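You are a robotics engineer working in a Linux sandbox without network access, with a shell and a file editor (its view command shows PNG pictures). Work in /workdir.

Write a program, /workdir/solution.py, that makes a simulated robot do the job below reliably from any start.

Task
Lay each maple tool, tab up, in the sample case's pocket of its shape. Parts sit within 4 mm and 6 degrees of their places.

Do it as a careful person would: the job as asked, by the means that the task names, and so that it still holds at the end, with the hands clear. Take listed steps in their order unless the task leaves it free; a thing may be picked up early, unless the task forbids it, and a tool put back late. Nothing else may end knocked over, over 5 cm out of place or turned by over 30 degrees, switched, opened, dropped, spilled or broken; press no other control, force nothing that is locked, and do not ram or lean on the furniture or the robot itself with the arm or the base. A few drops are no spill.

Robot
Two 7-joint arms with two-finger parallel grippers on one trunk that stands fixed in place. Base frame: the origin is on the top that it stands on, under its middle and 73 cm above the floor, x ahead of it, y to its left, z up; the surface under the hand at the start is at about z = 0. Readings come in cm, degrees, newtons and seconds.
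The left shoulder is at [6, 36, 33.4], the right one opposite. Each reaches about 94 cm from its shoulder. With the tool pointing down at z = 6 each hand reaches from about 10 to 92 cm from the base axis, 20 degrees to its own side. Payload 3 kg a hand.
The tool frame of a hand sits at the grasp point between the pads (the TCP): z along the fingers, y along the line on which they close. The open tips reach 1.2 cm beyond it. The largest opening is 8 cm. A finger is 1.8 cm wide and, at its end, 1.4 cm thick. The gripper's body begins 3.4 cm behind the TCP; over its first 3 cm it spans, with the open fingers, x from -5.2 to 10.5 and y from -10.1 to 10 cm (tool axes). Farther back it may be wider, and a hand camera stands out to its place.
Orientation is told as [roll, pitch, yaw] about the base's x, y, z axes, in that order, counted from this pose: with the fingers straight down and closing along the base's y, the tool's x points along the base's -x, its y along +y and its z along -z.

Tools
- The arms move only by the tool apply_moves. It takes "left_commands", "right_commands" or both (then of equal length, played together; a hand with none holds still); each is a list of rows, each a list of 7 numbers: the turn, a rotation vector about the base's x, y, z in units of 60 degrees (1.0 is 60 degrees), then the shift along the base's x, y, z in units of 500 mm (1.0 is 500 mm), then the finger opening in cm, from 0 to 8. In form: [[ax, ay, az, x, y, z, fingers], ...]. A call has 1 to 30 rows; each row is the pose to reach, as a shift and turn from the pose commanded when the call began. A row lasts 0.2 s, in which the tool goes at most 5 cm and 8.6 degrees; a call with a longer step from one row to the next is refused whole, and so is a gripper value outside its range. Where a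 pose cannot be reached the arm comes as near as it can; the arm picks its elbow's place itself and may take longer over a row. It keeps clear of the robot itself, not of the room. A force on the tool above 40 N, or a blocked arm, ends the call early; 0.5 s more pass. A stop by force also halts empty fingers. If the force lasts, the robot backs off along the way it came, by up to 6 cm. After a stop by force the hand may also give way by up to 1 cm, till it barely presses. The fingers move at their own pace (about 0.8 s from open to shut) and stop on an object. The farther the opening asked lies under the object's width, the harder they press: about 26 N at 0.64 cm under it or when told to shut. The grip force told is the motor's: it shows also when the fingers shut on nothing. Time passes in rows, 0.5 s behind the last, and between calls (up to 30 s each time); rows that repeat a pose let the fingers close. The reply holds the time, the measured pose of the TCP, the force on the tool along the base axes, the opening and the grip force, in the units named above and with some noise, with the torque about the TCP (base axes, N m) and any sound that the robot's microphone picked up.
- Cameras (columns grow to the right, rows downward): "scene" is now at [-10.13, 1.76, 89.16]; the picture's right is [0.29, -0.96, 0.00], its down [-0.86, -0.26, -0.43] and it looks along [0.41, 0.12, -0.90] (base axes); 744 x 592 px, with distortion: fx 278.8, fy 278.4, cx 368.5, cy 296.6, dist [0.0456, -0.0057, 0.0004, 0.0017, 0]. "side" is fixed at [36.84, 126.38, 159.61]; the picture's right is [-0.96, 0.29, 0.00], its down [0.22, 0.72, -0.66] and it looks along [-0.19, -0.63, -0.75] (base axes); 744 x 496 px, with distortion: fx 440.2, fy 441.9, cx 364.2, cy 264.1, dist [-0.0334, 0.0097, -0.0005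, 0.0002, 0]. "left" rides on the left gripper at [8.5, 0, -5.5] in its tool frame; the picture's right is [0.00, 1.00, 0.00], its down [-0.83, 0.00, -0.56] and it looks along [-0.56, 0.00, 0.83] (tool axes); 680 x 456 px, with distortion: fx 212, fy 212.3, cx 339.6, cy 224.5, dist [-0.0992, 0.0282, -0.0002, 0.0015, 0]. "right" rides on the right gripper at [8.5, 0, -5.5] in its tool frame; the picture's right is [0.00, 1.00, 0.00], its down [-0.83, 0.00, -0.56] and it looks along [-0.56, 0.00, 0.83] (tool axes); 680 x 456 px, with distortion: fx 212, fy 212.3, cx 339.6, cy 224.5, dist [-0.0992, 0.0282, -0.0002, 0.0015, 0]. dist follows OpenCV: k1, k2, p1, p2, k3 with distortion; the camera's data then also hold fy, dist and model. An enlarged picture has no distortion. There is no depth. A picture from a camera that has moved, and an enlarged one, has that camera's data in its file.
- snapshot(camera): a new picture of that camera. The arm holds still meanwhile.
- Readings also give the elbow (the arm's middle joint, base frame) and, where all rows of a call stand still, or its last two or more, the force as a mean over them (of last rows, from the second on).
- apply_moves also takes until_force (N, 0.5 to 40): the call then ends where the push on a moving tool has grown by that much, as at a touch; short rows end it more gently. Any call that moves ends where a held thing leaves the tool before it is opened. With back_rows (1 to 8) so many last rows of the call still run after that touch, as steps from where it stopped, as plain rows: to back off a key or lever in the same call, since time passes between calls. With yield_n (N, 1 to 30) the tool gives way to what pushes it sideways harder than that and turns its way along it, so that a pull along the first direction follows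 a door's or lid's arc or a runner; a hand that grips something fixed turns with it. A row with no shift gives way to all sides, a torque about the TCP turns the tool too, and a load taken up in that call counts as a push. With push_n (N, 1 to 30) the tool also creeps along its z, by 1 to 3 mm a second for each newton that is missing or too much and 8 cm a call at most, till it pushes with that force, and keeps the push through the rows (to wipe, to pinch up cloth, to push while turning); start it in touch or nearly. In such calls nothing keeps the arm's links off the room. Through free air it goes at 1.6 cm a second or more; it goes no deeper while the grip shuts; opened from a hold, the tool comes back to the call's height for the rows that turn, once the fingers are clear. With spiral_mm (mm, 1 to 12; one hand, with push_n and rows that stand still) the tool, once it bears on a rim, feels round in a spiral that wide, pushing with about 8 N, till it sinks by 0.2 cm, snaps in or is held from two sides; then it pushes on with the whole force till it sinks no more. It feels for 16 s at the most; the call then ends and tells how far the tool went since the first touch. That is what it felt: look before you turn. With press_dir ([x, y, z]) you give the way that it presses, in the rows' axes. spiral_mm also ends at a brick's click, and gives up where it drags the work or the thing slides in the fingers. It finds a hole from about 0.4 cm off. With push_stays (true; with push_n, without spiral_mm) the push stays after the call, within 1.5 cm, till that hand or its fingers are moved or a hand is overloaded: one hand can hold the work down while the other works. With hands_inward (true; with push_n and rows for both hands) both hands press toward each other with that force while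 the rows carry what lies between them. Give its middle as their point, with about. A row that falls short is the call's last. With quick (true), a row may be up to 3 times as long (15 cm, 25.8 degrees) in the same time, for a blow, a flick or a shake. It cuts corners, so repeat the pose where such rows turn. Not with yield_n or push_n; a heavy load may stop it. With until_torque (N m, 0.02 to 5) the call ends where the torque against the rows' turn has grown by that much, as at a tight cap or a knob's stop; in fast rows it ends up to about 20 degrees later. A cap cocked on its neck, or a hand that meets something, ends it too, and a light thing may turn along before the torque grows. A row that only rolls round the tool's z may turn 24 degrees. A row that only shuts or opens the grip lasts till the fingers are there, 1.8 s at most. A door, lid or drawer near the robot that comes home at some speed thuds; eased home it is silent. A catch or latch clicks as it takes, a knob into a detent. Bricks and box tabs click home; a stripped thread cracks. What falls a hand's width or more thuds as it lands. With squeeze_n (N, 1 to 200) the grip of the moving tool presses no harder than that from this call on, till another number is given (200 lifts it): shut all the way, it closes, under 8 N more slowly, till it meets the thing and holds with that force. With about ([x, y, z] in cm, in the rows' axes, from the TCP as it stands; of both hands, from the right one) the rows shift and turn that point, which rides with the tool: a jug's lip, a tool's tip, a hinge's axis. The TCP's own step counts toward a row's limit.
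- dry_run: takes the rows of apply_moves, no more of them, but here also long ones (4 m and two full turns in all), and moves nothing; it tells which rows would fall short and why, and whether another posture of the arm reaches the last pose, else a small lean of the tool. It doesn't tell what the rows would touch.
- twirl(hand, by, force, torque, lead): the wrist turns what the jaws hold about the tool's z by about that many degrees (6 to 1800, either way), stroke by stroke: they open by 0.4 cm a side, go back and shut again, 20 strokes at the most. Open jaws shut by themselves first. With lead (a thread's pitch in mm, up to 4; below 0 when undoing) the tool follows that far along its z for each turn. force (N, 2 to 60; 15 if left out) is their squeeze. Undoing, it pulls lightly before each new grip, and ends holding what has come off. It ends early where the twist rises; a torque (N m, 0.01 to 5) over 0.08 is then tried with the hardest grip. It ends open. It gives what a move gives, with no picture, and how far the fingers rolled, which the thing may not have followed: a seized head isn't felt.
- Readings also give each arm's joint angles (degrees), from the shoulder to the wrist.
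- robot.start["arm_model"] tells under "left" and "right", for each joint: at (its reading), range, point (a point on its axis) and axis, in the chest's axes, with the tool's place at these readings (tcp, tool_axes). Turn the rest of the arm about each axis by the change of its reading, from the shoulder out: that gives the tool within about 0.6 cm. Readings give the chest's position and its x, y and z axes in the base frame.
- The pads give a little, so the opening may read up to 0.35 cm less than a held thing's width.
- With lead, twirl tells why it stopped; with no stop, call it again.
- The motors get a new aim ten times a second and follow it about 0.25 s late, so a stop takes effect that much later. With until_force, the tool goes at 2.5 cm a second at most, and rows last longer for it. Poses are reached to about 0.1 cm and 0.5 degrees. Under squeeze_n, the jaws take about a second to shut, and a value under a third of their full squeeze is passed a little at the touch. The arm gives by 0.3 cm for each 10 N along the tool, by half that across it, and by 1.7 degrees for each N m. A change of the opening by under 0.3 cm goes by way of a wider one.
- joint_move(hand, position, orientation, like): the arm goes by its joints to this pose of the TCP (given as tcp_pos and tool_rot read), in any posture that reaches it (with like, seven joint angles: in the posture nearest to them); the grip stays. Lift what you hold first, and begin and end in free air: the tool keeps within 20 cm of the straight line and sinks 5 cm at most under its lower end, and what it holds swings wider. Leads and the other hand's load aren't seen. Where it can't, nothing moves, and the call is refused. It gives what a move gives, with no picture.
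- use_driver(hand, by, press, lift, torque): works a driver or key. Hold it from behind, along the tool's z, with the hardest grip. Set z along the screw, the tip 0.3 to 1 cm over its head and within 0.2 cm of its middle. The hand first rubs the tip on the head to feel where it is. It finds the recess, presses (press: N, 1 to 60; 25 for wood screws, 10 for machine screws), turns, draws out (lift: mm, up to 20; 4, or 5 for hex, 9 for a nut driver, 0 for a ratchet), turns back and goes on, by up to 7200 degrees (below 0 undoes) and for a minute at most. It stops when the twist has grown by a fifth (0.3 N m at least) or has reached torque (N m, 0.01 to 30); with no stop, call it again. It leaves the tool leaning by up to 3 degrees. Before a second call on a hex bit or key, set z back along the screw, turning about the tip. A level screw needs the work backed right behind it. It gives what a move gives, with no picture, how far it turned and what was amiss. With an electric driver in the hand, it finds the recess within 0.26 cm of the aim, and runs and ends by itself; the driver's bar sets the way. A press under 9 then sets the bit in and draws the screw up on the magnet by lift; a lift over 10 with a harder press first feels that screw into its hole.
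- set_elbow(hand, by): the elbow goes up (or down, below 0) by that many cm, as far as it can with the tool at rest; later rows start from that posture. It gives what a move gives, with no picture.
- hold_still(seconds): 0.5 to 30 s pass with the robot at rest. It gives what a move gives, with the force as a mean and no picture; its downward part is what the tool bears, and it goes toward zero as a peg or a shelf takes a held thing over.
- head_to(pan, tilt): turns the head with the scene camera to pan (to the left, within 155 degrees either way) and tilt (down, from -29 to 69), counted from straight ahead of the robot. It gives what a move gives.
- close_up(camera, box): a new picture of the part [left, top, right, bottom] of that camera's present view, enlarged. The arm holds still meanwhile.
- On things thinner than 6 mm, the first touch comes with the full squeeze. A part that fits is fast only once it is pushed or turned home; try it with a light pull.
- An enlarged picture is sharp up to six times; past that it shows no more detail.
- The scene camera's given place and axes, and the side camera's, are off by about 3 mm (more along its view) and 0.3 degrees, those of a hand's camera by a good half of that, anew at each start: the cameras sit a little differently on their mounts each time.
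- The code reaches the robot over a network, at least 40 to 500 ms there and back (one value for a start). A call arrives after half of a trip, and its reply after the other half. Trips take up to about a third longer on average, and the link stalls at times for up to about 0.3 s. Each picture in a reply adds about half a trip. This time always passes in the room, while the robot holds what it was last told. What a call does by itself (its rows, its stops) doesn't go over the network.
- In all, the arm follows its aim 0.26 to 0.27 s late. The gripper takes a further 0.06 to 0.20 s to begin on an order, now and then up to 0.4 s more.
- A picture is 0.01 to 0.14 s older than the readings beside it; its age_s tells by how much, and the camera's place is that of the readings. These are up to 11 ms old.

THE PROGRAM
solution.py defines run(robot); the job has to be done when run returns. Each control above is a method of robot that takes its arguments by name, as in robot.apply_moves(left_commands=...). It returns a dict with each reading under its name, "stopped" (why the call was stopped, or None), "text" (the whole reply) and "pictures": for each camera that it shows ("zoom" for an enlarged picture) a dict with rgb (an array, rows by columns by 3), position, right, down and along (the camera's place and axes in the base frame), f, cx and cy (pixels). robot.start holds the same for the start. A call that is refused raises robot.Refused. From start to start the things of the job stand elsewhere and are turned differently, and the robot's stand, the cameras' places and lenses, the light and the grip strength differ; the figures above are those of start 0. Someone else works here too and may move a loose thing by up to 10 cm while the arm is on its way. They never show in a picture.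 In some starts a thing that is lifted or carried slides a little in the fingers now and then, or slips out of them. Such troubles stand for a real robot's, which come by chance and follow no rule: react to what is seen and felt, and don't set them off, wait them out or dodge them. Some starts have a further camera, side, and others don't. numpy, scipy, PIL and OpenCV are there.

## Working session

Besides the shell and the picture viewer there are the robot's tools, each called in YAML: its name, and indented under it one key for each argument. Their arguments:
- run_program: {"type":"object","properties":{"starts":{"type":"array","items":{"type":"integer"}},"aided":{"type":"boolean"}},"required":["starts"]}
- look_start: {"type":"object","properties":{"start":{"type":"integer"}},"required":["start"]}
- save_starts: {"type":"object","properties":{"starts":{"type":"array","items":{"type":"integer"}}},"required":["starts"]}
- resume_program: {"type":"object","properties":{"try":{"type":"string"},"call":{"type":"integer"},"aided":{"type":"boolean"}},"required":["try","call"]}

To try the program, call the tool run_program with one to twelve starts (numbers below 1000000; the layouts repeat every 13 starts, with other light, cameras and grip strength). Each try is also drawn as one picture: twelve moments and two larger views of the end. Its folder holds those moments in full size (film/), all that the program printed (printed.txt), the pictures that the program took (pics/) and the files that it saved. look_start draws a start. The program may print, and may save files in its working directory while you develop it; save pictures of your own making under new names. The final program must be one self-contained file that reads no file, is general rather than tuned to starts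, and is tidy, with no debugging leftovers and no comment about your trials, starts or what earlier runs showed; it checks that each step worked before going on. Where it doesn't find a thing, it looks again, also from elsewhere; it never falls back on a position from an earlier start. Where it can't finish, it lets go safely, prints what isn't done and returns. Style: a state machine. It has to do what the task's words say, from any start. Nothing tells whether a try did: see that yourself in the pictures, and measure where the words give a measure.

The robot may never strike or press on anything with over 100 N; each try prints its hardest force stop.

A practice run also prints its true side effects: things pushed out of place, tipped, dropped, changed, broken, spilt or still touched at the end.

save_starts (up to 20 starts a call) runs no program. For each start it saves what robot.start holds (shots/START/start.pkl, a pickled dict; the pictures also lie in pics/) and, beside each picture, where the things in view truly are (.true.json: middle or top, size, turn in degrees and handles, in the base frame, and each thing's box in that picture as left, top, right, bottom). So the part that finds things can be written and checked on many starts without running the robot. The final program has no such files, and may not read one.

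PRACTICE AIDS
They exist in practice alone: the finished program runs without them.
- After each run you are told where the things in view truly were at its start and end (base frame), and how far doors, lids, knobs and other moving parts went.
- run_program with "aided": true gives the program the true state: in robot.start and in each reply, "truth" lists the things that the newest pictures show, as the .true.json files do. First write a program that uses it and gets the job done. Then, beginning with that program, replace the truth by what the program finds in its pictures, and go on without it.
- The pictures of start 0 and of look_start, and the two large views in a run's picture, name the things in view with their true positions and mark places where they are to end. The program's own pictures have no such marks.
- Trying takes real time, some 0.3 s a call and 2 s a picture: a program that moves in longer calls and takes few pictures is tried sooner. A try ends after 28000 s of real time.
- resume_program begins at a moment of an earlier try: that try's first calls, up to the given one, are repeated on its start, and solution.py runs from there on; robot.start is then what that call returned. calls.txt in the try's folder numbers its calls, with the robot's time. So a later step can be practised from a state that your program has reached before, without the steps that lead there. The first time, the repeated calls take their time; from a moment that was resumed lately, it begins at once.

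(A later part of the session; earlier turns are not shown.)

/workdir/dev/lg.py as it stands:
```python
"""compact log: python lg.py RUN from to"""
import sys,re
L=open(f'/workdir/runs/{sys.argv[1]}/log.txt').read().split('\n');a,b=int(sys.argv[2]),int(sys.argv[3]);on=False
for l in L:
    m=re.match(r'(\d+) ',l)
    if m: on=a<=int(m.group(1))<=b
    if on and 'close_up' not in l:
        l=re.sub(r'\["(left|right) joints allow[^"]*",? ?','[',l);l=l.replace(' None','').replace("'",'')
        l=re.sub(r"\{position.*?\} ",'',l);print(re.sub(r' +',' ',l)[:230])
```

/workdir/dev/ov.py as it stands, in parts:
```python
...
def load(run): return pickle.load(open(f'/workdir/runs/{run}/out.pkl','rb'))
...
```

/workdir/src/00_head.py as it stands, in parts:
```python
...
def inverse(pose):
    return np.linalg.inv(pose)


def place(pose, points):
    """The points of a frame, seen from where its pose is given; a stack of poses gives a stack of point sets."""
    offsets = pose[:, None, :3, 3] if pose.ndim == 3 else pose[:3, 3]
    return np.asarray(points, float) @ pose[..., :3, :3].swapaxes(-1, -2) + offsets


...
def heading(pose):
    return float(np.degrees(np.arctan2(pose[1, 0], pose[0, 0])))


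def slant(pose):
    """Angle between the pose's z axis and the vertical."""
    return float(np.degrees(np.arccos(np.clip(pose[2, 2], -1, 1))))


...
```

```bash
cd /workdir && python dev/lg.py 014_start16 94 108 | cut -c1-220;echo; python dev/lg.py 014_start16 186 198 | cut -c1-220; echo; python dev/lg.py 014_start20 299 309| cut -c1-220;echo; python dev/lg.py 014_start20 462 485| cut -c1-220
```

```text
94 149.6 apply_moves left {rows: 5, last: [-0.09, -0.18, 0.23, 0.02, 0.03, -2.45, 5.75], until_force: 6.0} -> [8.03, 19.83, 3.18] [-0.1, 50.1, -25.7] [58.3, 15.0, 2.8, 166.3, 35.6, 48.6, -0.3] 5.72 [0.9, -0.4, -0.1] []
95 151.0 apply_moves left {rows: 2, last: [0.0, 0.0, 0.0, 0.0, 0.0, 0.0, 0.0]} -> [7.96, 19.82, 3.18] [0.0, 50.1, -25.7] [58.4, 15.0, 3.0, 166.4, 35.8, 48.6, -0.3] 3.95 [-0.3, 0.1, -1.2] []
 # fit mallet view 37 ag 0.90 seen 0.83 moved [ 0.05 0.06 -0. 0. 0. 0.08] err [-0.02 0.03 -0. -0. 0. 0.62] tilt 0
97 152.6 apply_moves left {rows: 4, last: [-0.04, -0.09, 0.23, -0.03, 0.01, 4.02, 0.0]} -> [7.98, 19.84, 7.2] [0.0, 49.8, -25.5] [57.9, 3.6, 2.1, 169.6, 31.5, 55.4, 4.8] 3.96 [-0.3, -2.5, -0.8] []
 # STATE carry mallet
98 154.9 joint_move left -> [23.15, 20.09, 13.91] [-12.1, 41.4, 5.3] [28.3, -11.8, -5.5, 166.9, 32.7, 61.6, 7.7] 3.96 [-1.0, -0.3, -0.2] 
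99 157.1 joint_move left -> [31.13, 35.41, 12.24] [-11.8, 44.6, 61.1] [-20.1, -6.5, -0.2, 166.1, 45.0, 58.7, 8.3] 3.96 [0.4, 0.2, -0.6] 
100 159.2 joint_move left -> [26.08, 53.63, 10.42] [-8.4, 47.6, 120.4] [-60.1, -1.3, -3.5, 165.6, 56.9, 55.4, 10.3] 3.96 [0.3, 0.4, -0.1] 
101 161.3 joint_move left -> [9.68, 60.82, 7.16] [0.2, 49.8, 179.2] [-108.5, 5.3, 2.9, 167.0, 67.3, 52.2, 9.6] 3.96 [0.6, -0.1, -0.3] 
 # STATE set_down mallet
102 164.5 apply_moves left {rows: 22, last: [0.12, -0.3, -0.51, -0.04, 0.11, -4.38, 0.0], until_force: 3.0} -> [9.63, 60.91, 4.94] [0.1, 49.9, 178.9] [-112.2, 11.5, 6.7, 164.7, 69.7, 49.9, 5.5] 0.0 [0.4, -1.0, -0.2] stop
 # SETBACK set_down the mallet has left the fingers
 # STATE recover mallet
 # STATE let_go mallet
103 166.1 apply_moves left {rows: 2, last: [0.0, 0.0, 0.0, 0.0, 0.0, 0.0, 5.75]} -> [9.63, 60.9, 4.95] [0.1, 49.9, 178.5] [-112.1, 11.5, 6.6, 164.6, 69.2, 50.0, 5.6] 5.78 [0.6, -0.4, 0.9] []
104 168.3 apply_moves left {rows: 4, last: [0.0, 0.0, 0.0, 0.0, 0.0, 4.0, 5.75], until_force: 6.0} -> [9.69, 60.8, 8.92] [0.2, 49.9, 178.6] [-111.6, 0.6, 5.5, 168.3, 64.2, 54.0, 13.2] 5.78 [-0.4, -1.1, 0.6] []
105 snapshot left {} -> 
 # fit mallet view 39 ag 0.95 seen 0.75 moved [ 0.1 0.01 0. 0. -0. 2.14] err [-0.02 -0.08 0. 0. -0. -0.36] tilt 0
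 # missing [] puzzles []
 # STATE survey 
107 172.1 joint_move left -> [14.3, 82.81, 40.04] [0.4, -0.2, 79.8] [-77.7, -15.1, -1.9, 125.0, -0.9, 69.9, 0.5] 5.78 [0.1, 0.2, 0.4] 
108 snapshot scene {} -> 

186 295.7 apply_moves left {rows: 10, last: [-0.2, 0.1, 0.22, 0.02, -0.02, -1.91, 0.0], until_force: 3.0} -> [33.59, 19.82, 7.68] [-0.4, 10.6, -89.8] [7.1, 1.6, 22.3, 164.8, -27.1, 21.5, -34.5] 0.76 [-0.1, 0.4, 0.0] stop
 # STATE release ring spanner
187 296.9 apply_moves left {rows: 2, last: [0.0, 0.0, 0.0, 0.0, 0.0, 0.0, 1.7]} -> [33.55, 19.8, 7.66] [-0.4, 10.6, -89.8] [7.1, 1.7, 22.3, 164.9, -27.1, 21.4, -34.4] 1.72 [0.0, 0.0, 0.9] []
188 298.5 apply_moves left {rows: 5, last: [0.0, 0.0, 0.0, 0.0, 0.0, 4.8, 1.7]} -> [33.55, 19.88, 12.55] [-0.4, 10.5, -89.8] [11.8, -10.9, 22.3, 166.6, -8.8, 30.0, -48.3] 1.72 [0.1, -0.7, -0.7] []
 # fit ring spanner view 61 ag 0.69 seen 0.53 moved [ 0.04 -0.1 0. 0. 0. 0.01] err [ 0.04 -0.08 0.02 0. -0. -0.02] tilt 0
 # STATE choose ring spanner
 # STATE examine 
190 300.7 joint_move left -> [36.99, 16.5, 21.54] [-10.2, 10.5, -28.1] [26.4, -15.2, 1.8, 152.6, 13.3, 53.9, -7.9] 1.72 [-0.1, 0.6, -0.1] 
192 303.5 joint_move left -> [32.36, 14.63, 24.32] [-26.2, 2.5, -95.5] [35.2, -14.4, -1.5, 146.2, 10.2, 72.8, -66.1] 1.72 [0.1, 0.6, -0.5] 
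193 305.4 joint_move left -> [32.93, 11.88, 20.19] [-21.5, -10.9, -151.8] [41.2, -6.4, -0.3, 144.5, 2.1, 65.9, -114.2] 1.72 [0.1, -0.3, 0.8] 
195 308.9 joint_move left -> [30.34, 16.77, 20.57] [-31.7, -29.6, 108.9] [55.1, -17.7, 2.5, 160.2, -41.4, 65.1, -175.0] 1.72 [0.0, -0.2, 0.3] 
 # fit ring spanner view 64 FREE ag 0.76 seen 0.55 moved [ 0.32 -0.01 -0.94 0.25 -0.86 -0.47] err [ 0.05 -0.07 0.21 0.25 -0.86 -0.47] tilt 0
 # STATE choose 
 # PLAN ring spanner right w 0.8 gcost 0.0 slant 0 to [33.6 19.92 4.62] [ 64. 29. 0. 112. -1. 39. -25.] level cpu 0.9
 # STATE approach ring spanner
197 313.2 apply_moves right {rows: 2, last: [0.0, 0.0, 0.0, 0.0, 0.0, 0.0, 2.6]} -> [14.24, -82.75, 39.94] [0.0, 0.0, -79.9] [-77.0, -15.1, -2.7, 125.1, -0.8, 70.0, 0.5] 2.62 [0.0, 0.0, 0.0] []
198 314.9 joint_move left -> [40.63, 22.28, 32.14] [-32.0, 10.1, 166.7] [26.4, -28.6, 8.9, 151.2, -32.5, 64.4, -140.1] 1.72 [0.1, 0.2, -0.4] 

299 527.0 joint_move left -> [60.36, 53.35, 31.98] [25.1, -22.8, -27.3] [-40.5, -5.8, 22.7, 140.1, -4.4, 12.0, -35.4] 6.5 [-0.4, 0.0, -0.3] 
300 529.7 joint_move left -> [62.61, 68.21, 20.09] [43.7, -28.7, -51.8] [-68.3, 30.9, 31.9, 129.0, -29.4, -22.2, -54.8] 6.5 [0.2, 0.6, -0.1] 
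301 532.2 joint_move left -> [53.96, 43.55, 6.01] [0.0, -15.2, -68.6] [-67.3, 34.1, 47.8, 139.3, -29.4, 19.4, -65.2] 6.5 [0.3, 0.1, -0.3] 
 # fit clamp view 79 ag 0.85 seen 1.00 moved [ 0.07 -0.16 -0. 0. 0. 0.08] err [ 0. -0.06 -0. 0. 0. -0.19] tilt 0
 # STATE grasp clamp
dry left {rows: 22, last: [0.02, 0.0, -40.1, -21.6, 19.43, -3.96, 6.53]} every row is in reach
303 533.3 apply_moves left {rows: 1, last: [0.05, -0.08, 0.16, 0.1, -0.36, -1.56, 6.53]} -> [54.15, 43.1, 4.49] [-0.1, -15.2, -68.6] [-63.7, 35.9, 44.4, 138.3, -31.0, 17.9, -63.8] 6.5 [0.1, -0.3, 0.4] []
304 534.9 apply_moves left {rows: 5, last: [0.08, -0.17, 0.19, -0.02, -0.07, -2.44, 6.53], until_force: 6.0} -> [54.19, 43.17, 2.04] [0.4, -15.3, -68.2] [-59.3, 38.7, 39.0, 137.1, -33.5, 14.4, -62.2] 6.5 [-0.2, 0.6, 0.2]
305 536.5 apply_moves left {rows: 2, last: [0.0, 0.0, 0.0, 0.0, 0.0, 0.0, 0.0]} -> [54.18, 43.17, 2.07] [0.4, -15.3, -68.2] [-59.3, 38.6, 39.0, 137.1, -33.5, 14.4, -62.2] 1.97 [0.3, 0.9, 0.9] []
306 538.1 apply_moves left {rows: 2, last: [0.0, 0.0, 0.0, 0.0, 0.0, 0.0, 6.53]} -> [54.18, 43.17, 2.07] [0.4, -15.3, -68.2] [-59.3, 38.6, 39.0, 137.1, -33.5, 14.4, -62.2] 6.57 [0.5, 0.9, -0.4] []
307 539.5 apply_moves left {rows: 4, last: [0.0, 0.32, -0.34, -0.16, 0.13, 3.97, 6.53]} -> [53.96, 43.3, 6.02] [0.0, -15.0, -68.6] [-66.6, 33.9, 47.5, 139.4, -29.2, 19.3, -64.9] 6.57 [0.1, 0.0, -0.4] []
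 # SETBACK grasp the fingers did not get hold of the clamp
 # STATE recover clamp
 # STATE let_go clamp
308 541.8 apply_moves left {rows: 4, last: [0.0, 0.0, 0.0, 0.0, 0.0, 4.0, 6.53], until_force: 6.0} -> [53.9, 43.24, 9.99] [0.0, -15.0, -68.6] [-74.7, 29.4, 57.3, 141.1, -23.9, 23.7, -67.6] 6.57 [-0.2, 0.1, 0.1] []
309 snapshot left {} -> 

462 803.3 joint_move right -> [37.22, -35.07, 14.37] [0.7, 26.5, -1.4] [0.0, -4.4, 0.9, 153.5, 2.1, 57.3, 0.9] 2.62 [-0.2, -0.7, 0.0] 
463 806.0 joint_move right -> [19.17, -23.65, 7.31] [-0.3, 40.0, 36.7] [20.1, 1.3, 20.8, 167.4, 2.6, 51.4, 1.9] 2.62 [-0.9, -0.2, 0.2] 
 # fit angle key view 130 ag 0.90 seen 1.00 moved [-0.04 0.04 0. 0. 0. 0.73] err [-0.06 0.15 0. 0. 0. 0.53] tilt 0
 # STATE grasp angle key
dry right {rows: 22, last: [-0.47, 0.23, 233.1, 5.66, 53.71, 0.56, 2.6]} every row is in reach
465 807.1 apply_moves right {rows: 1, last: [0.18, 0.14, 0.63, -0.07, 0.07, -1.66, 2.6]} -> [19.06, -23.64, 5.64] [0.6, 40.2, 37.8] [19.8, 5.9, 20.2, 166.8, 0.6, 47.8, 2.6] 2.62 [-0.6, 0.0, 0.6] []
466 808.7 apply_moves right {rows: 5, last: [-0.24, -0.44, 0.11, 0.04, 0.06, -2.39, 2.6], until_force: 6.0} -> [19.06, -23.52, 3.22] [0.2, 39.8, 37.6] [20.3, 12.3, 18.6, 165.7, -3.2, 42.5, 5.6] 2.62 [0.1, 0.1, -0.5] []
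467 810.1 apply_moves right {rows: 2, last: [0.0, 0.0, 0.0, 0.0, 0.0, 0.0, 0.0]} -> [19.06, -23.51, 3.22] [-0.3, 40.0, 37.2] [20.5, 12.4, 18.5, 165.5, -3.6, 42.9, 6.2] 0.73 [-0.6, 0.1, 0.6] []
 # fit angle key view 131 ag 0.94 seen 0.73 moved [-0.11 0.08 0. 0. 0. 0.27] err [-0.07 0.03 0. 0. 0. 0.79] tilt 0
469 811.7 apply_moves right {rows: 4, last: [0.18, 0.14, 0.13, 0.04, -0.07, 4.03, 0.0]} -> [19.08, -23.69, 7.17] [-0.3, 39.8, 37.4] [20.2, 1.4, 21.0, 167.6, 2.3, 50.9, 1.8] 0.73 [0.3, 0.5, 0.0] []
 # STATE carry angle key
470 816.0 apply_moves right {rows: 17, last: [-0.05, 0.1, 55.9, 4.44, 10.99, 5.5, 0.0]} -> [23.61, -12.5, 12.71] [0.1, 40.0, 93.6] [30.8, 2.0, 32.5, 151.8, -21.9, 64.4, -13.6] 0.73 [0.6, 0.4, 0.1] []
471 820.0 apply_moves right {rows: 17, last: [0.17, -0.11, 62.46, 4.85, 12.05, -0.04, 0.0]} -> [28.34, -0.53, 12.7] [0.2, 39.7, 156.2] [34.6, 8.1, 34.3, 146.6, -63.4, 51.3, -35.1] 0.73 [-0.6, -0.8, -0.9] []
 # drift [ 0.7 -0.3 -0.7 0.2 0.5 -0.2 -0.5] elbow 0.2
472 826.4 apply_moves right {rows: 28, last: [0.35, -0.2, 113.92, -3.51, 30.59, -0.03, 0.0]} -> [24.91, 30.22, 12.59] [-0.6, 40.1, -90.5] [58.3, 43.4, 5.4, 92.8, -117.9, -16.7, -84.9] 0.73 [-1.0, 0.2, -0.5] []
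 # drift [-0.5 0.7 0.7 -1.4 -2.7 -0.2 2.9] elbow 0.4
 # STATE seat angle key
 # fit angle key view 132 ag 1.00 seen 0.78 moved [ 0. 0.01 0. 0. -0. -0.25] err [ 0.06 -0.05 -0.03 0.1 0.23 0.03] tilt 0
 # fit angle key view 132 SLID ag 0.96 seen 0.76 moved [ 0.01 0.09 0.31 5.2 -0.17 -0.25] err [0.07 0.03 0.29 5.3 0.05 0.05] tilt 0
474 828.5 apply_moves right {rows: 5, last: [-0.1, -0.23, -0.04, -0.14, -0.22, -2.92, 0.0], until_force: 6.0} -> [24.81, 29.79, 9.78] [0.0, 40.1, -90.2] [49.7, 46.6, 16.0, 94.5, -120.3, -10.3, -89.1] 0.73 [0.9, 1.1, -1.0
 # fit angle key view 133 ag 0.81 seen 0.72 moved [-0.01 -0.01 0. -0. -0. 0.43] err [ 0.08 0.01 -0.04 0.1 -0.23 0.38] tilt 0
 # fit angle key view 133 SLID ag 0.95 seen 0.70 moved [ 0.01 0.19 0.65 8.54 -0.37 0.18] err [ 0.1 0.21 0.6 8.64 -0.59 0.11] tilt 0
476 829.9 apply_moves right {rows: 3, last: [-8.64, 0.59, -0.11, -0.04, 0.41, -0.99, 0.0]} -> [24.74, 30.24, 8.83] [-0.6, 31.3, -90.8] [81.8, 53.8, -24.5, 79.8, -116.7, -32.7, -67.9] 0.73 [0.1, -0.2, 0.0] []
477 831.2 apply_moves right {rows: 10, last: [0.15, 0.04, 0.14, 0.03, -0.04, -1.97, 0.0], until_force: 3.0} -> [24.65, 30.3, 8.51] [-0.6, 31.4, -90.8] [81.2, 53.9, -23.4, 79.7, -117.4, -32.0, -67.8] 0.73 [0.8, 0.5, 0.7] 
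478 832.0 apply_moves right {rows: 1, last: [0.05, 0.04, 0.14, 0.12, -0.1, 0.5, 0.0]} -> [24.92, 30.13, 8.93] [-0.7, 31.4, -90.3] [80.9, 53.5, -23.4, 79.8, -117.6, -32.7, -68.2] 0.73 [-0.1, 0.3, 0.3] []
 # fit angle key view 134 ag 0.98 seen 0.74 moved [ 0. -0.07 0. -0. -0. -0.06] err [ 0.08 -0.02 0.52 -0.05 0.05 0.35] tilt 9
 # fit angle key view 134 SLID ag 0.97 seen 0.76 moved [-0. -0.04 0.05 -0.6 -0.02 -0.18] err [ 0.07 -0. 0.57 -0.65 0.02 0.23] tilt 9
480 833.0 apply_moves right {rows: 1, last: [0.05, -0.05, -0.36, -0.16, 0.13, -0.02, 0.0]} -> [24.69, 30.23, 8.9] [-0.6, 31.4, -90.8] [81.4, 53.5, -23.7, 79.9, -117.6, -32.3, -67.4] 0.73 [-0.7, 0.5, -0.7] []
481 833.8 apply_moves right {rows: 1, last: [0.04, 0.03, 0.16, 0.06, 0.03, 0.01, 0.0]} -> [24.75, 30.35, 8.91] [-0.7, 31.3, -90.8] [81.4, 53.8, -23.9, 79.3, -117.7, -32.6, -67.1] 0.73 [-0.5, 0.9, -0.1] []
482 834.6 apply_moves right {rows: 1, last: [0.09, -0.03, 0.09, 0.01, -0.05, -0.0, 0.0]} -> [24.79, 30.24, 8.95] [-0.7, 31.4, -90.8] [81.3, 53.5, -23.7, 79.7, -117.6, -32.4, -67.4] 0.73 [0.3, -1.1, -0.7] []
483 836.2 apply_moves right {rows: 10, last: [0.05, -0.05, 0.14, -0.03, 0.02, -1.97, 0.0], until_force: 3.0} -> [24.81, 30.24, 8.47] [-0.5, 31.6, -90.4] [80.5, 53.7, -22.7, 80.1, -117.1, -31.7, -68.9] 0.73 [-0.4, 0.0, 1.
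484 837.0 apply_moves right {rows: 1, last: [-0.15, 0.13, -0.15, -0.05, 0.02, 0.54, 0.0]} -> [24.72, 30.24, 8.91] [-0.6, 31.6, -90.4] [80.9, 53.3, -23.1, 80.1, -117.4, -32.1, -68.4] 0.73 [-0.4, -0.7, -0.8] []
 # fit angle key view 135 ag 0.97 seen 0.76 moved [ 0. -0.01 0. -0. -0. 0.07] err [ 0.09 -0.01 0.5 0.15 -0.04 0.27] tilt 9
 # fit angle key view 135 SLID ag 0.96 seen 0.70 moved [-0.01 0.03 0.09 0.09 -0.07 -0.1 ] err [ 0.08 0.03 0.59 0.23 -0.11 0.1 ] tilt 9
```

```bash
cd /workdir && python dev/lg.py 014_start21 414 428 | cut -c1-220;echo; python dev/lg.py 014_start23 500 537 | cut -c1-220
```

```text
414 677.1 joint_move right -> [47.49, -67.62, 41.71] [-4.6, -10.3, -15.1] [-33.7, -13.6, -3.3, 124.1, -1.5, 58.2, -20.7] 7.77 [0.8, 0.1, -0.3] 
415 679.1 joint_move right -> [62.07, -30.37, 44.11] [-15.8, -15.0, 51.2] [8.5, -11.7, -2.5, 122.4, -1.9, 47.6, -42.0] 7.77 [-0.7, -0.2, 0.4] 
416 681.9 joint_move right -> [45.73, 9.09, 47.02] [-30.6, -12.0, 117.3] [52.9, -9.8, -3.9, 121.0, -3.1, 36.2, -63.1] 7.77 [0.7, 0.0, -0.3] 
417 683.7 joint_move right -> [16.58, 20.8, 7.8] [-6.1, -3.2, 145.4] [78.6, 27.1, 0.8, 125.8, 0.1, 20.2, -66.0] 7.77 [0.1, -0.6, -0.5] 
 # fit pocket level view 120 ag 0.91 seen 1.00 moved [-0.1 -0.02 -0. -0. -0. -0.32] err [ -0.04 -0.04 -0. -0. 0. 179.46] tilt 0
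 # STATE grasp pocket level
dry right {rows: 22, last: [-6.74, -3.26, 124.79, 7.03, -28.72, 0.69, 7.73]} every row is in reach
419 684.8 apply_moves right {rows: 1, last: [0.08, 0.16, -0.36, -0.09, 0.19, -1.54, 7.73]} -> [16.43, 21.1, 6.36] [-5.9, -3.7, 144.8] [78.0, 29.4, 1.5, 124.8, 0.7, 18.8, -65.9] 7.77 [0.5, -0.4, 0.0] []
420 686.6 apply_moves right {rows: 6, last: [-0.04, -0.36, 0.22, 0.19, 0.1, -2.49, 7.73], until_force: 6.0} -> [16.57, 21.07, 3.85] [-6.2, -3.3, 145.3] [78.2, 33.0, 1.1, 123.9, -0.4, 16.1, -65.7] 7.77 [0.2, 0.3, 0.0] []
421 688.2 apply_moves right {rows: 2, last: [0.0, 0.0, 0.0, 0.0, 0.0, 0.0, 0.0]} -> [16.57, 21.08, 3.85] [-6.2, -3.3, 145.3] [78.2, 33.0, 1.1, 123.9, -0.3, 16.1, -65.7] 0.0 [-0.1, -0.1, -0.5] []
422 690.5 apply_moves right {rows: 2, last: [0.0, 0.0, 0.0, 0.0, 0.0, 0.0, 7.73]} -> [16.57, 21.08, 3.85] [-6.2, -3.3, 145.3] [78.2, 33.0, 1.1, 123.9, -0.3, 16.1, -65.7] 7.68 [0.3, 0.8, -0.2] []
423 692.0 apply_moves right {rows: 4, last: [-0.06, 0.14, -0.26, -0.18, -0.23, 4.0, 7.73]} -> [16.42, 20.91, 7.8] [-6.2, -3.3, 144.8] [78.0, 27.2, 1.4, 125.8, -0.6, 19.9, -64.8] 7.68 [-0.3, 0.3, -0.2] []
 # SETBACK grasp the fingers did not get hold of the pocket level
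 # STATE recover pocket level
 # STATE let_go pocket level
424 snapshot right {} -> 
 # missing [pocket level] puzzles [array([16.4, 23.2, 0. ])]
 # STATE survey 
426 695.1 joint_move right -> [42.36, 17.5, 40.17] [-32.2, -8.6, 126.0] [47.2, 0.9, 8.8, 119.2, -8.2, 27.1, -61.3] 7.68 [0.1, -0.2, 0.1] 
427 696.9 joint_move right -> [50.94, -3.59, 70.34] [-60.8, -2.7, 103.4] [11.0, -25.5, 21.8, 113.2, -16.7, 33.5, -56.9] 7.68 [-0.2, 0.1, 0.3] 
428 699.0 joint_move right -> [55.08, -58.37, 54.35] [-25.4, -18.3, 12.7] [-35.0, -20.3, 11.3, 119.0, -8.2, 52.0, -28.5] 7.68 [0.0, 0.4, 0.9] 

500 862.8 joint_move left -> [14.31, 82.79, 40.03] [-0.1, 0.0, 80.0] [-76.6, -15.0, -3.0, 124.9, -0.7, 70.1, 0.7] 1.71 [-0.3, -0.2, 0.4] 
501 865.4 joint_move right -> [38.88, -70.05, 25.15] [-38.8, 26.4, 17.1] [-31.8, -9.2, -5.0, 147.5, -70.6, 44.4, -8.8] 2.64 [-0.4, 0.7, -0.1] 
502 867.8 joint_move right -> [32.97, -31.83, 7.99] [-0.1, 30.3, 163.0] [6.8, -3.7, -0.5, 170.0, -140.9, 18.5, -17.2] 2.64 [0.6, 0.5, 1.0] 
 # fit angle key view 135 ag 0.92 seen 0.98 moved [ 0.14 -0.11 0. 0. -0. 0.17] err [-0.03 -0.06 0. 0. -0. 0.98] tilt 0
 # STATE grasp angle key
dry right {rows: 22, last: [-0.29, 0.22, 106.88, -8.15, 61.61, 0.59, 2.6]} every row is in reach
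504 868.9 apply_moves right {rows: 1, last: [0.01, 0.31, -0.07, 0.09, -0.17, -1.63, 2.6]} -> [33.06, -32.02, 6.36] [0.0, 29.8, 162.9] [7.4, 1.1, -0.2, 168.4, -144.3, 20.6, -12.5] 2.64 [-0.3, 0.3, 0.0] []
505 870.5 apply_moves right {rows: 5, last: [-0.06, -0.19, 0.08, 0.0, 0.02, -2.4, 2.6], until_force: 6.0} -> [33.08, -32.02, 3.93] [0.0, 29.8, 162.9] [15.1, 7.8, -5.5, 166.3, -148.7, 24.2, -5.0] 2.64 [-0.8, -0.8, 0.4] []
506 871.7 apply_moves right {rows: 2, last: [0.0, 0.0, 0.0, 0.0, 0.0, 0.0, 0.0]} -> [33.07, -32.02, 3.93] [0.0, 29.8, 162.9] [15.1, 7.8, -5.5, 166.3, -148.7, 24.2, -5.0] 0.75 [0.4, 0.0, 0.6] []
 # fit angle key view 136 ag 0.98 seen 0.68 moved [ 0.01 -0.1 0. 0. -0. -0. ] err [-0.02 -0.06 0. 0. -0. 0.98] tilt 0
508 873.3 apply_moves right {rows: 4, last: [-0.06, -0.19, 0.08, -0.01, 0.02, 4.03, 0.0]} -> [32.93, -32.01, 7.97] [-0.1, 30.3, 162.8] [13.6, -3.7, -7.8, 170.1, -140.9, 18.8, -17.7] 0.75 [0.5, -0.2, -0.2] []
 # STATE carry angle key
509 877.5 apply_moves right {rows: 18, last: [-0.11, 0.26, 49.95, -1.47, 28.11, 5.41, 0.0]} -> [31.68, -3.6, 13.39] [0.0, 30.1, -147.1] [29.3, 2.3, 14.3, 151.2, -118.6, 6.6, -52.3] 0.75 [0.4, 0.6, -0.1] []
 # drift [-0.7 0.5 0.7 -0.6 0.3 0.1 -0.5] elbow 0.3
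510 881.8 apply_moves right {rows: 18, last: [-0.09, 0.05, 57.03, -6.86, 33.38, -0.01, 0.0]} -> [24.73, 29.45, 13.42] [0.4, 30.1, -89.8] [30.0, 43.1, 40.6, 111.7, -60.2, 11.9, -157.1] 0.71 [0.4, -1.3, 0.4] []
 # drift [-0.4 -0.4 0.1 0.6 -1.5 -0.2 1.2] elbow 0.3
 # STATE seat angle key
 # fit angle key view 137 ag 0.97 seen 0.58 moved [-0.02 0.25 0. -0. 0. 0.54] err [ 0.01 0.39 0.49 0.3 -0.34 0.62] tilt 1
 # fit angle key view 137 SLID ag 0.99 seen 0.63 moved [-0.05 0.36 0.41 2.04 0.17 -0.02] err [-0.03 0.5 0.89 2.34 -0.18 0.05] tilt 1
512 883.8 apply_moves right {rows: 5, last: [-0.3, 0.35, -0.69, 0.03, 0.05, -3.04, 0.0], until_force: 6.0} -> [24.71, 29.37, 10.37] [-0.2, 29.5, -90.6] [33.2, 45.9, 36.6, 110.0, -63.0, 10.0, -154.1] 0.71 [0.8, -1.2, 0.3]
 # fit angle key view 138 ag 0.70 seen 0.64 moved [ 0.02 -0.07 0. 0. 0. 1.47] err [ 0.08 0.21 0.39 -0.3 0.18 2.58] tilt 2
 # fit angle key view 138 SLID ag 0.92 seen 0.65 moved [-0.02 0.34 0.82 3.95 -0.02 -0.15] err [0.04 0.62 1.21 3.66 0.13 0.97] tilt 2
514 885.0 apply_moves right {rows: 2, last: [-3.66, -0.16, -0.05, 0.08, 0.01, -1.03, 0.0]} -> [24.68, 29.72, 9.75] [-0.1, 26.2, -90.6] [32.6, 47.4, 38.8, 108.4, -59.9, 15.2, -157.6] 0.71 [-1.0, 2.7, 8.5] []
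 # SETBACK seat the right hand fell short by 0.5 cm and 0 degrees
 # STATE recover angle key
 # STATE take_back angle key
515 886.2 apply_moves right {rows: 3, last: [0.0, 0.0, 0.0, 0.0, 0.0, 2.86, 0.0]} -> [24.85, 29.54, 12.14] [-0.2, 26.0, -90.7] [29.8, 45.2, 42.2, 109.9, -57.4, 17.4, -159.7] 0.71 [0.3, 0.8, -0.4] []
 # SETBACK take_back the right hand fell short by 0.5 cm and 0 degrees
 # STATE recover angle key
 # STATE let_go angle key
516 888.4 apply_moves right {rows: 24, last: [0.0, 0.0, 0.0, 0.0, 0.0, -9.35, 0.0], until_force: 3.0} -> [24.8, 29.57, 9.81] [-0.2, 26.0, -90.7] [32.2, 47.4, 39.2, 108.6, -59.8, 15.5, -157.7] 0.71 [-0.6, -0.1, -0.7] stop
517 889.6 apply_moves right {rows: 2, last: [0.0, 0.0, 0.0, 0.0, 0.0, 0.0, 2.6]} -> [24.8, 29.56, 9.8] [-0.2, 26.0, -90.7] [32.2, 47.4, 39.2, 108.6, -59.8, 15.5, -157.7] 2.65 [-0.1, -0.3, 0.6] []
518 snapshot right {} -> 
 # missing [angle key] puzzles [array([24.4, 29. , 5.8])]
 # STATE survey 
520 892.9 joint_move right -> [45.97, 15.17, 33.36] [24.0, 26.0, -114.3] [10.3, 10.0, 45.1, 117.6, -48.8, 34.2, -150.7] 2.65 [-0.8, 0.5, 0.4] 
521 895.1 joint_move right -> [54.28, -10.28, 40.74] [-8.9, 35.2, 137.1] [-12.8, -15.6, 45.2, 127.1, -27.2, 48.5, -91.4] 2.65 [-0.4, 0.5, -0.3] 
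522 897.3 joint_move right -> [48.87, -31.21, 43.26] [-34.3, 9.2, 35.8] [-37.8, -41.6, 47.0, 136.8, -4.9, 62.0, -32.6] 2.65 [0.4, 0.5, 0.8] 
523 900.3 joint_move right -> [14.38, -82.82, 40.0] [-0.1, 0.2, -80.2] [-78.3, -14.8, -1.4, 124.7, -0.4, 70.2, 0.7] 2.65 [-0.2, 0.1, -0.1] 
524 snapshot scene {} -> 
 # rim 1736 [32.35 19.98 0.01] -90.3 mount [-0. 0. 0. -0. 0. -0.] 0.81
 # rim 362 [ 56.08 -13.17 -0. ] -89.33 mount [-0. -0. -0. 0. 0. -0.] 0.99
527 snapshot scene {} -> 
 # fit angle key view 145 ag 0.76 seen 0.53 moved [ 0.21 -0.33 0. -0. -0. 3.97] err [ 0.33 0.19 -0.63 -0. 0. 4.9 ] tilt 10
 # missing [angle key] puzzles [array([24.4, 29.5, 5.8])]
 # STATE choose 
 # STATE examine 
529 905.3 joint_move left -> [28.3, 44.35, 23.26] [30.3, 25.4, 107.3] [-30.6, -23.1, -1.0, 157.6, 13.4, 82.4, 62.7] 1.71 [0.4, 0.1, 0.5] 
531 907.3 joint_move left -> [31.22, 35.8, 25.25] [27.4, 23.9, 69.3] [-11.6, -23.3, 6.5, 153.4, 8.9, 85.2, 53.3] 1.71 [-0.3, 0.0, 0.1] 
532 909.1 joint_move left -> [36.45, 24.49, 25.93] [17.5, 15.5, 27.6] [21.1, -19.1, -0.1, 147.8, -0.5, 74.5, 46.4] 1.71 [0.3, 0.8, -0.1] 
 # fit angle key view 147 FREE ag 0.80 seen 0.82 moved [ 0.11 -0.21 -0.31 -8.66 -4.89 0.33] err [ 0.17 -0.23 0.19 -8.71 -4.81 1.33] tilt 10
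 # STATE choose 
 # PLAN angle key right w 0.8 gcost 4.2 slant 50 to [23.83 30.53 4.62] [ 57. 37. 13. 120. -20. -16. -186.] level cpu 0.3
 # STATE approach angle key
534 911.9 apply_moves right {rows: 2, last: [0.0, 0.0, 0.0, 0.0, 0.0, 0.0, 2.6]} -> [14.28, -82.82, 40.02] [-0.1, 0.2, -80.2] [-78.4, -14.8, -1.5, 124.8, -0.5, 70.2, 0.6] 2.65 [-0.1, 0.6, -0.6] []
535 913.1 joint_move left -> [43.75, 28.04, 35.34] [25.8, 4.5, 13.7] [10.2, -18.6, 10.0, 134.0, -16.0, 82.7, 36.6] 1.71 [0.4, -1.1, -0.1] 
536 915.9 joint_move left -> [42.0, 59.5, 37.15] [11.6, 6.0, 46.5] [-33.0, -16.6, 3.6, 129.4, -8.5, 76.4, 18.9] 1.71 [0.5, 0.7, -0.5] 
537 918.1 joint_move left -> [14.24, 82.77, 40.02] [-0.1, -0.1, 80.3] [-77.4, -15.1, -2.4, 125.0, -0.6, 70.0, 0.8] 1.71 [0.1, 0.6, -0.1] 
```

```bash
cd /workdir/dev && export OMP_NUM_THREADS=1 OPENBLAS_NUM_THREADS=1 && cat > slides.py <<'E'
"""in-hand motion between grasp and seat, from truth"""
from ov import *
import glob
for d in sorted(sum([glob.glob(f'/workdir/runs/{p}*') for p in sys.argv[1:]],[])):
    run=d.split('/')[-1];O=load(run);g=None;n=0;last=None
    for i,o in enumerate(O):
        if o['tag'] in('grasp','seat') and o['shape']:
            t=o['truth']['maple '+o['shape']];c=place(inverse(o['carrier']),t['centre']);yaw=(t['yaw']-heading(o['carrier'])+180)%360-180
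            if o['tag']=='grasp': g=c,yaw;n+=1;last=c;continue
            if np.linalg.norm(c-last)>0.22:
                print(run,i,o['shape'],'hand-frame shift',c-g[0],'world',o['carrier'][:3,:3]@(c-g[0]),'yaw',round(yaw-g[1]),'tilt',t['tilt'],'hand slant',round(180-slant(o['carrier'])));last=c
    print(run,'grasps',n)
E
python slides.py 013 014; python ov.py 014_start16 61 62 63 64 ; cp ../v/a.png ../v/b.png; python ov.py 014_start20 131 132 133; grep -n "fit magnifier" ../runs/014_start23/log.txt | cut -c1-150 | tail -5;  grep "fit pliers" ../runs/014_start23/log.txt | cut -c1-150 | tail -12
```

```text
013_start0 grasps 15
013_start4 182 dusting brush hand-frame shift [-0.08 -0.03  0.22] world [ 0.03  0.08 -0.22] yaw -1 tilt 3 hand slant 0
013_start4 197 try square hand-frame shift [-0.    0.02  1.15] world [ 0.02 -0.   -1.15] yaw 359 tilt 2 hand slant 0
013_start4 grasps 15
014_start14 91 open spanner hand-frame shift [-0.2  -0.08  0.3 ] world [ 0.04  0.07 -0.36] yaw -1 tilt 1 hand slant 40
014_start14 129 clamp hand-frame shift [-0.09 -0.03  0.21] world [ 0.12 -0.03 -0.19] yaw 0 tilt 4 hand slant 10
014_start14 grasps 19
014_start16 46 mallet hand-frame shift [-0.4   0.07  0.39] world [ 0.05 -0.07 -0.56] yaw 0 tilt 1 hand slant 50
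014_start16 72 pliers hand-frame shift [-0.01  0.03  0.22] world [ 0.01  0.03 -0.22] yaw 0 tilt 0 hand slant 0
014_start16 77 tape measure hand-frame shift [-0.21 -0.07  0.73] world [-0.07 -0.08 -0.76] yaw 0 tilt 3 hand slant 10
014_start16 grasps 17
014_start18 59 open spanner hand-frame shift [-0.38 -0.06  0.39] world [-0.04  0.06 -0.54] yaw -1 tilt 1 hand slant 40
014_start18 grasps 16
014_start20 grasps 18
014_start21 grasps 15
014_start23 49 stubby driver hand-frame shift [-0.04 -0.02  0.31] world [-0.02 -0.02 -0.32] yaw 0 tilt 0 hand slant 9
014_start23 137 angle key hand-frame shift [-0.36  0.05  0.36] world [ 0.05 -0.13 -0.49] yaw 1 tilt 1 hand slant 30
014_start23 grasps 20
696:   # fit magnifier view 114  ag 0.81 seen 0.53 moved [ 0.12 -0.07 -0.    0.    0.    0.88] err [ 0.23 -0.07  0.02 -0.    0.    0.8 ] tilt 0
1254:   # fit magnifier view 202  ag 0.85 seen 0.52 moved [-0.1   0.03  0.    0.   -0.    0.12] err [ 0.01  0.03  0.02 -0.    0.    0.05] tilt 0
1360:   # fit magnifier view 218  ag 0.86 seen 0.53 moved [-0.1   0.04  0.    0.   -0.    0.24] err [ 0.    0.04  0.02 -0.    0.    0.17] tilt 0
1376:   # fit magnifier view 220  ag 0.85 seen 0.53 moved [-0.11  0.04  0.    0.   -0.    0.27] err [ 0.    0.04  0.02 -0.    0.    0.2 ] tilt 0
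1392:   # fit magnifier view 222  ag 0.85 seen 0.53 moved [-0.1   0.03  0.    0.   -0.    0.24] err [ 0.    0.03  0.02 -0.    0.    0.17] tilt 0
   # fit pliers view 212  ag 0.79 seen 0.45 moved [ 0.07  0.2  -0.   -0.   -0.   -1.56] err [-0.04 -0.15  0.26  0.24 -0.16 -0.93] tilt 1
   # fit pliers view 212 SLID ag 0.91 seen 0.44 moved [ 0.02  0.23 -0.28  0.1  -0.01 -0.75] err [-0.09 -0.12 -0.02  0.34 -0.17 -0.12] tilt 1
   # fit pliers view 213  ag 0.91 seen 0.44 moved [ 0.01 -0.03  0.    0.   -0.   -0.11] err [-0.08 -0.18 -0.01  0.33 -0.17 -0.23] tilt 1
   # fit pliers view 213 SLID ag 0.91 seen 0.44 moved [ 0.01 -0.06  0.06 -0.16 -0.09 -0.14] err [-0.07 -0.2   0.05  0.17 -0.26 -0.26] tilt 1
   # fit pliers view 214  ag 0.92 seen 0.43 moved [-0.01 -0.    0.    0.   -0.    0.07] err [-0.1  -0.21 -0.08 -0.07  0.33  0.14] tilt 1
   # fit pliers view 214 SLID ag 0.92 seen 0.42 moved [ 0.   -0.03  0.08  0.01 -0.08 -0.01] err [-0.1  -0.24  0.   -0.06  0.25  0.06] tilt 1
   # fit pliers view 215  ag 0.90 seen 0.47 moved [ 0.01  0.01  0.    0.   -0.   -0.25] err [-0.06 -0.14 -0.02 -0.07  0.13 -0.21] tilt 0
   # fit pliers view 215 SLID ag 0.88 seen 0.47 moved [ 0.01 -0.01  0.08  0.17 -0.09 -0.22] err [-0.06 -0.17  0.06  0.11  0.04 -0.18] tilt 0
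   # fit pliers view 216  ag 0.95 seen 0.44 moved [-0.1   0.03  0.    0.   -0.   -0.19] err [-0.04 -0.09  0.02 -0.    0.   -0.26] tilt 0
   # fit pliers view 218  ag 0.99 seen 0.51 moved [-0.1   0.12  0.    0.    0.    0.1 ] err [-0.04  0.01  0.02 -0.    0.    0.02] tilt 0
   # fit pliers view 220  ag 0.99 seen 0.51 moved [-0.1   0.12  0.    0.    0.    0.09] err [-0.04  0.01  0.02 -0.    0.    0.02] tilt 0
   # fit pliers view 222  ag 0.99 seen 0.51 moved [-0.1   0.12  0.    0.    0.    0.09] err [-0.04  0.01  0.02 -0.    0.    0.01] tilt 0
```

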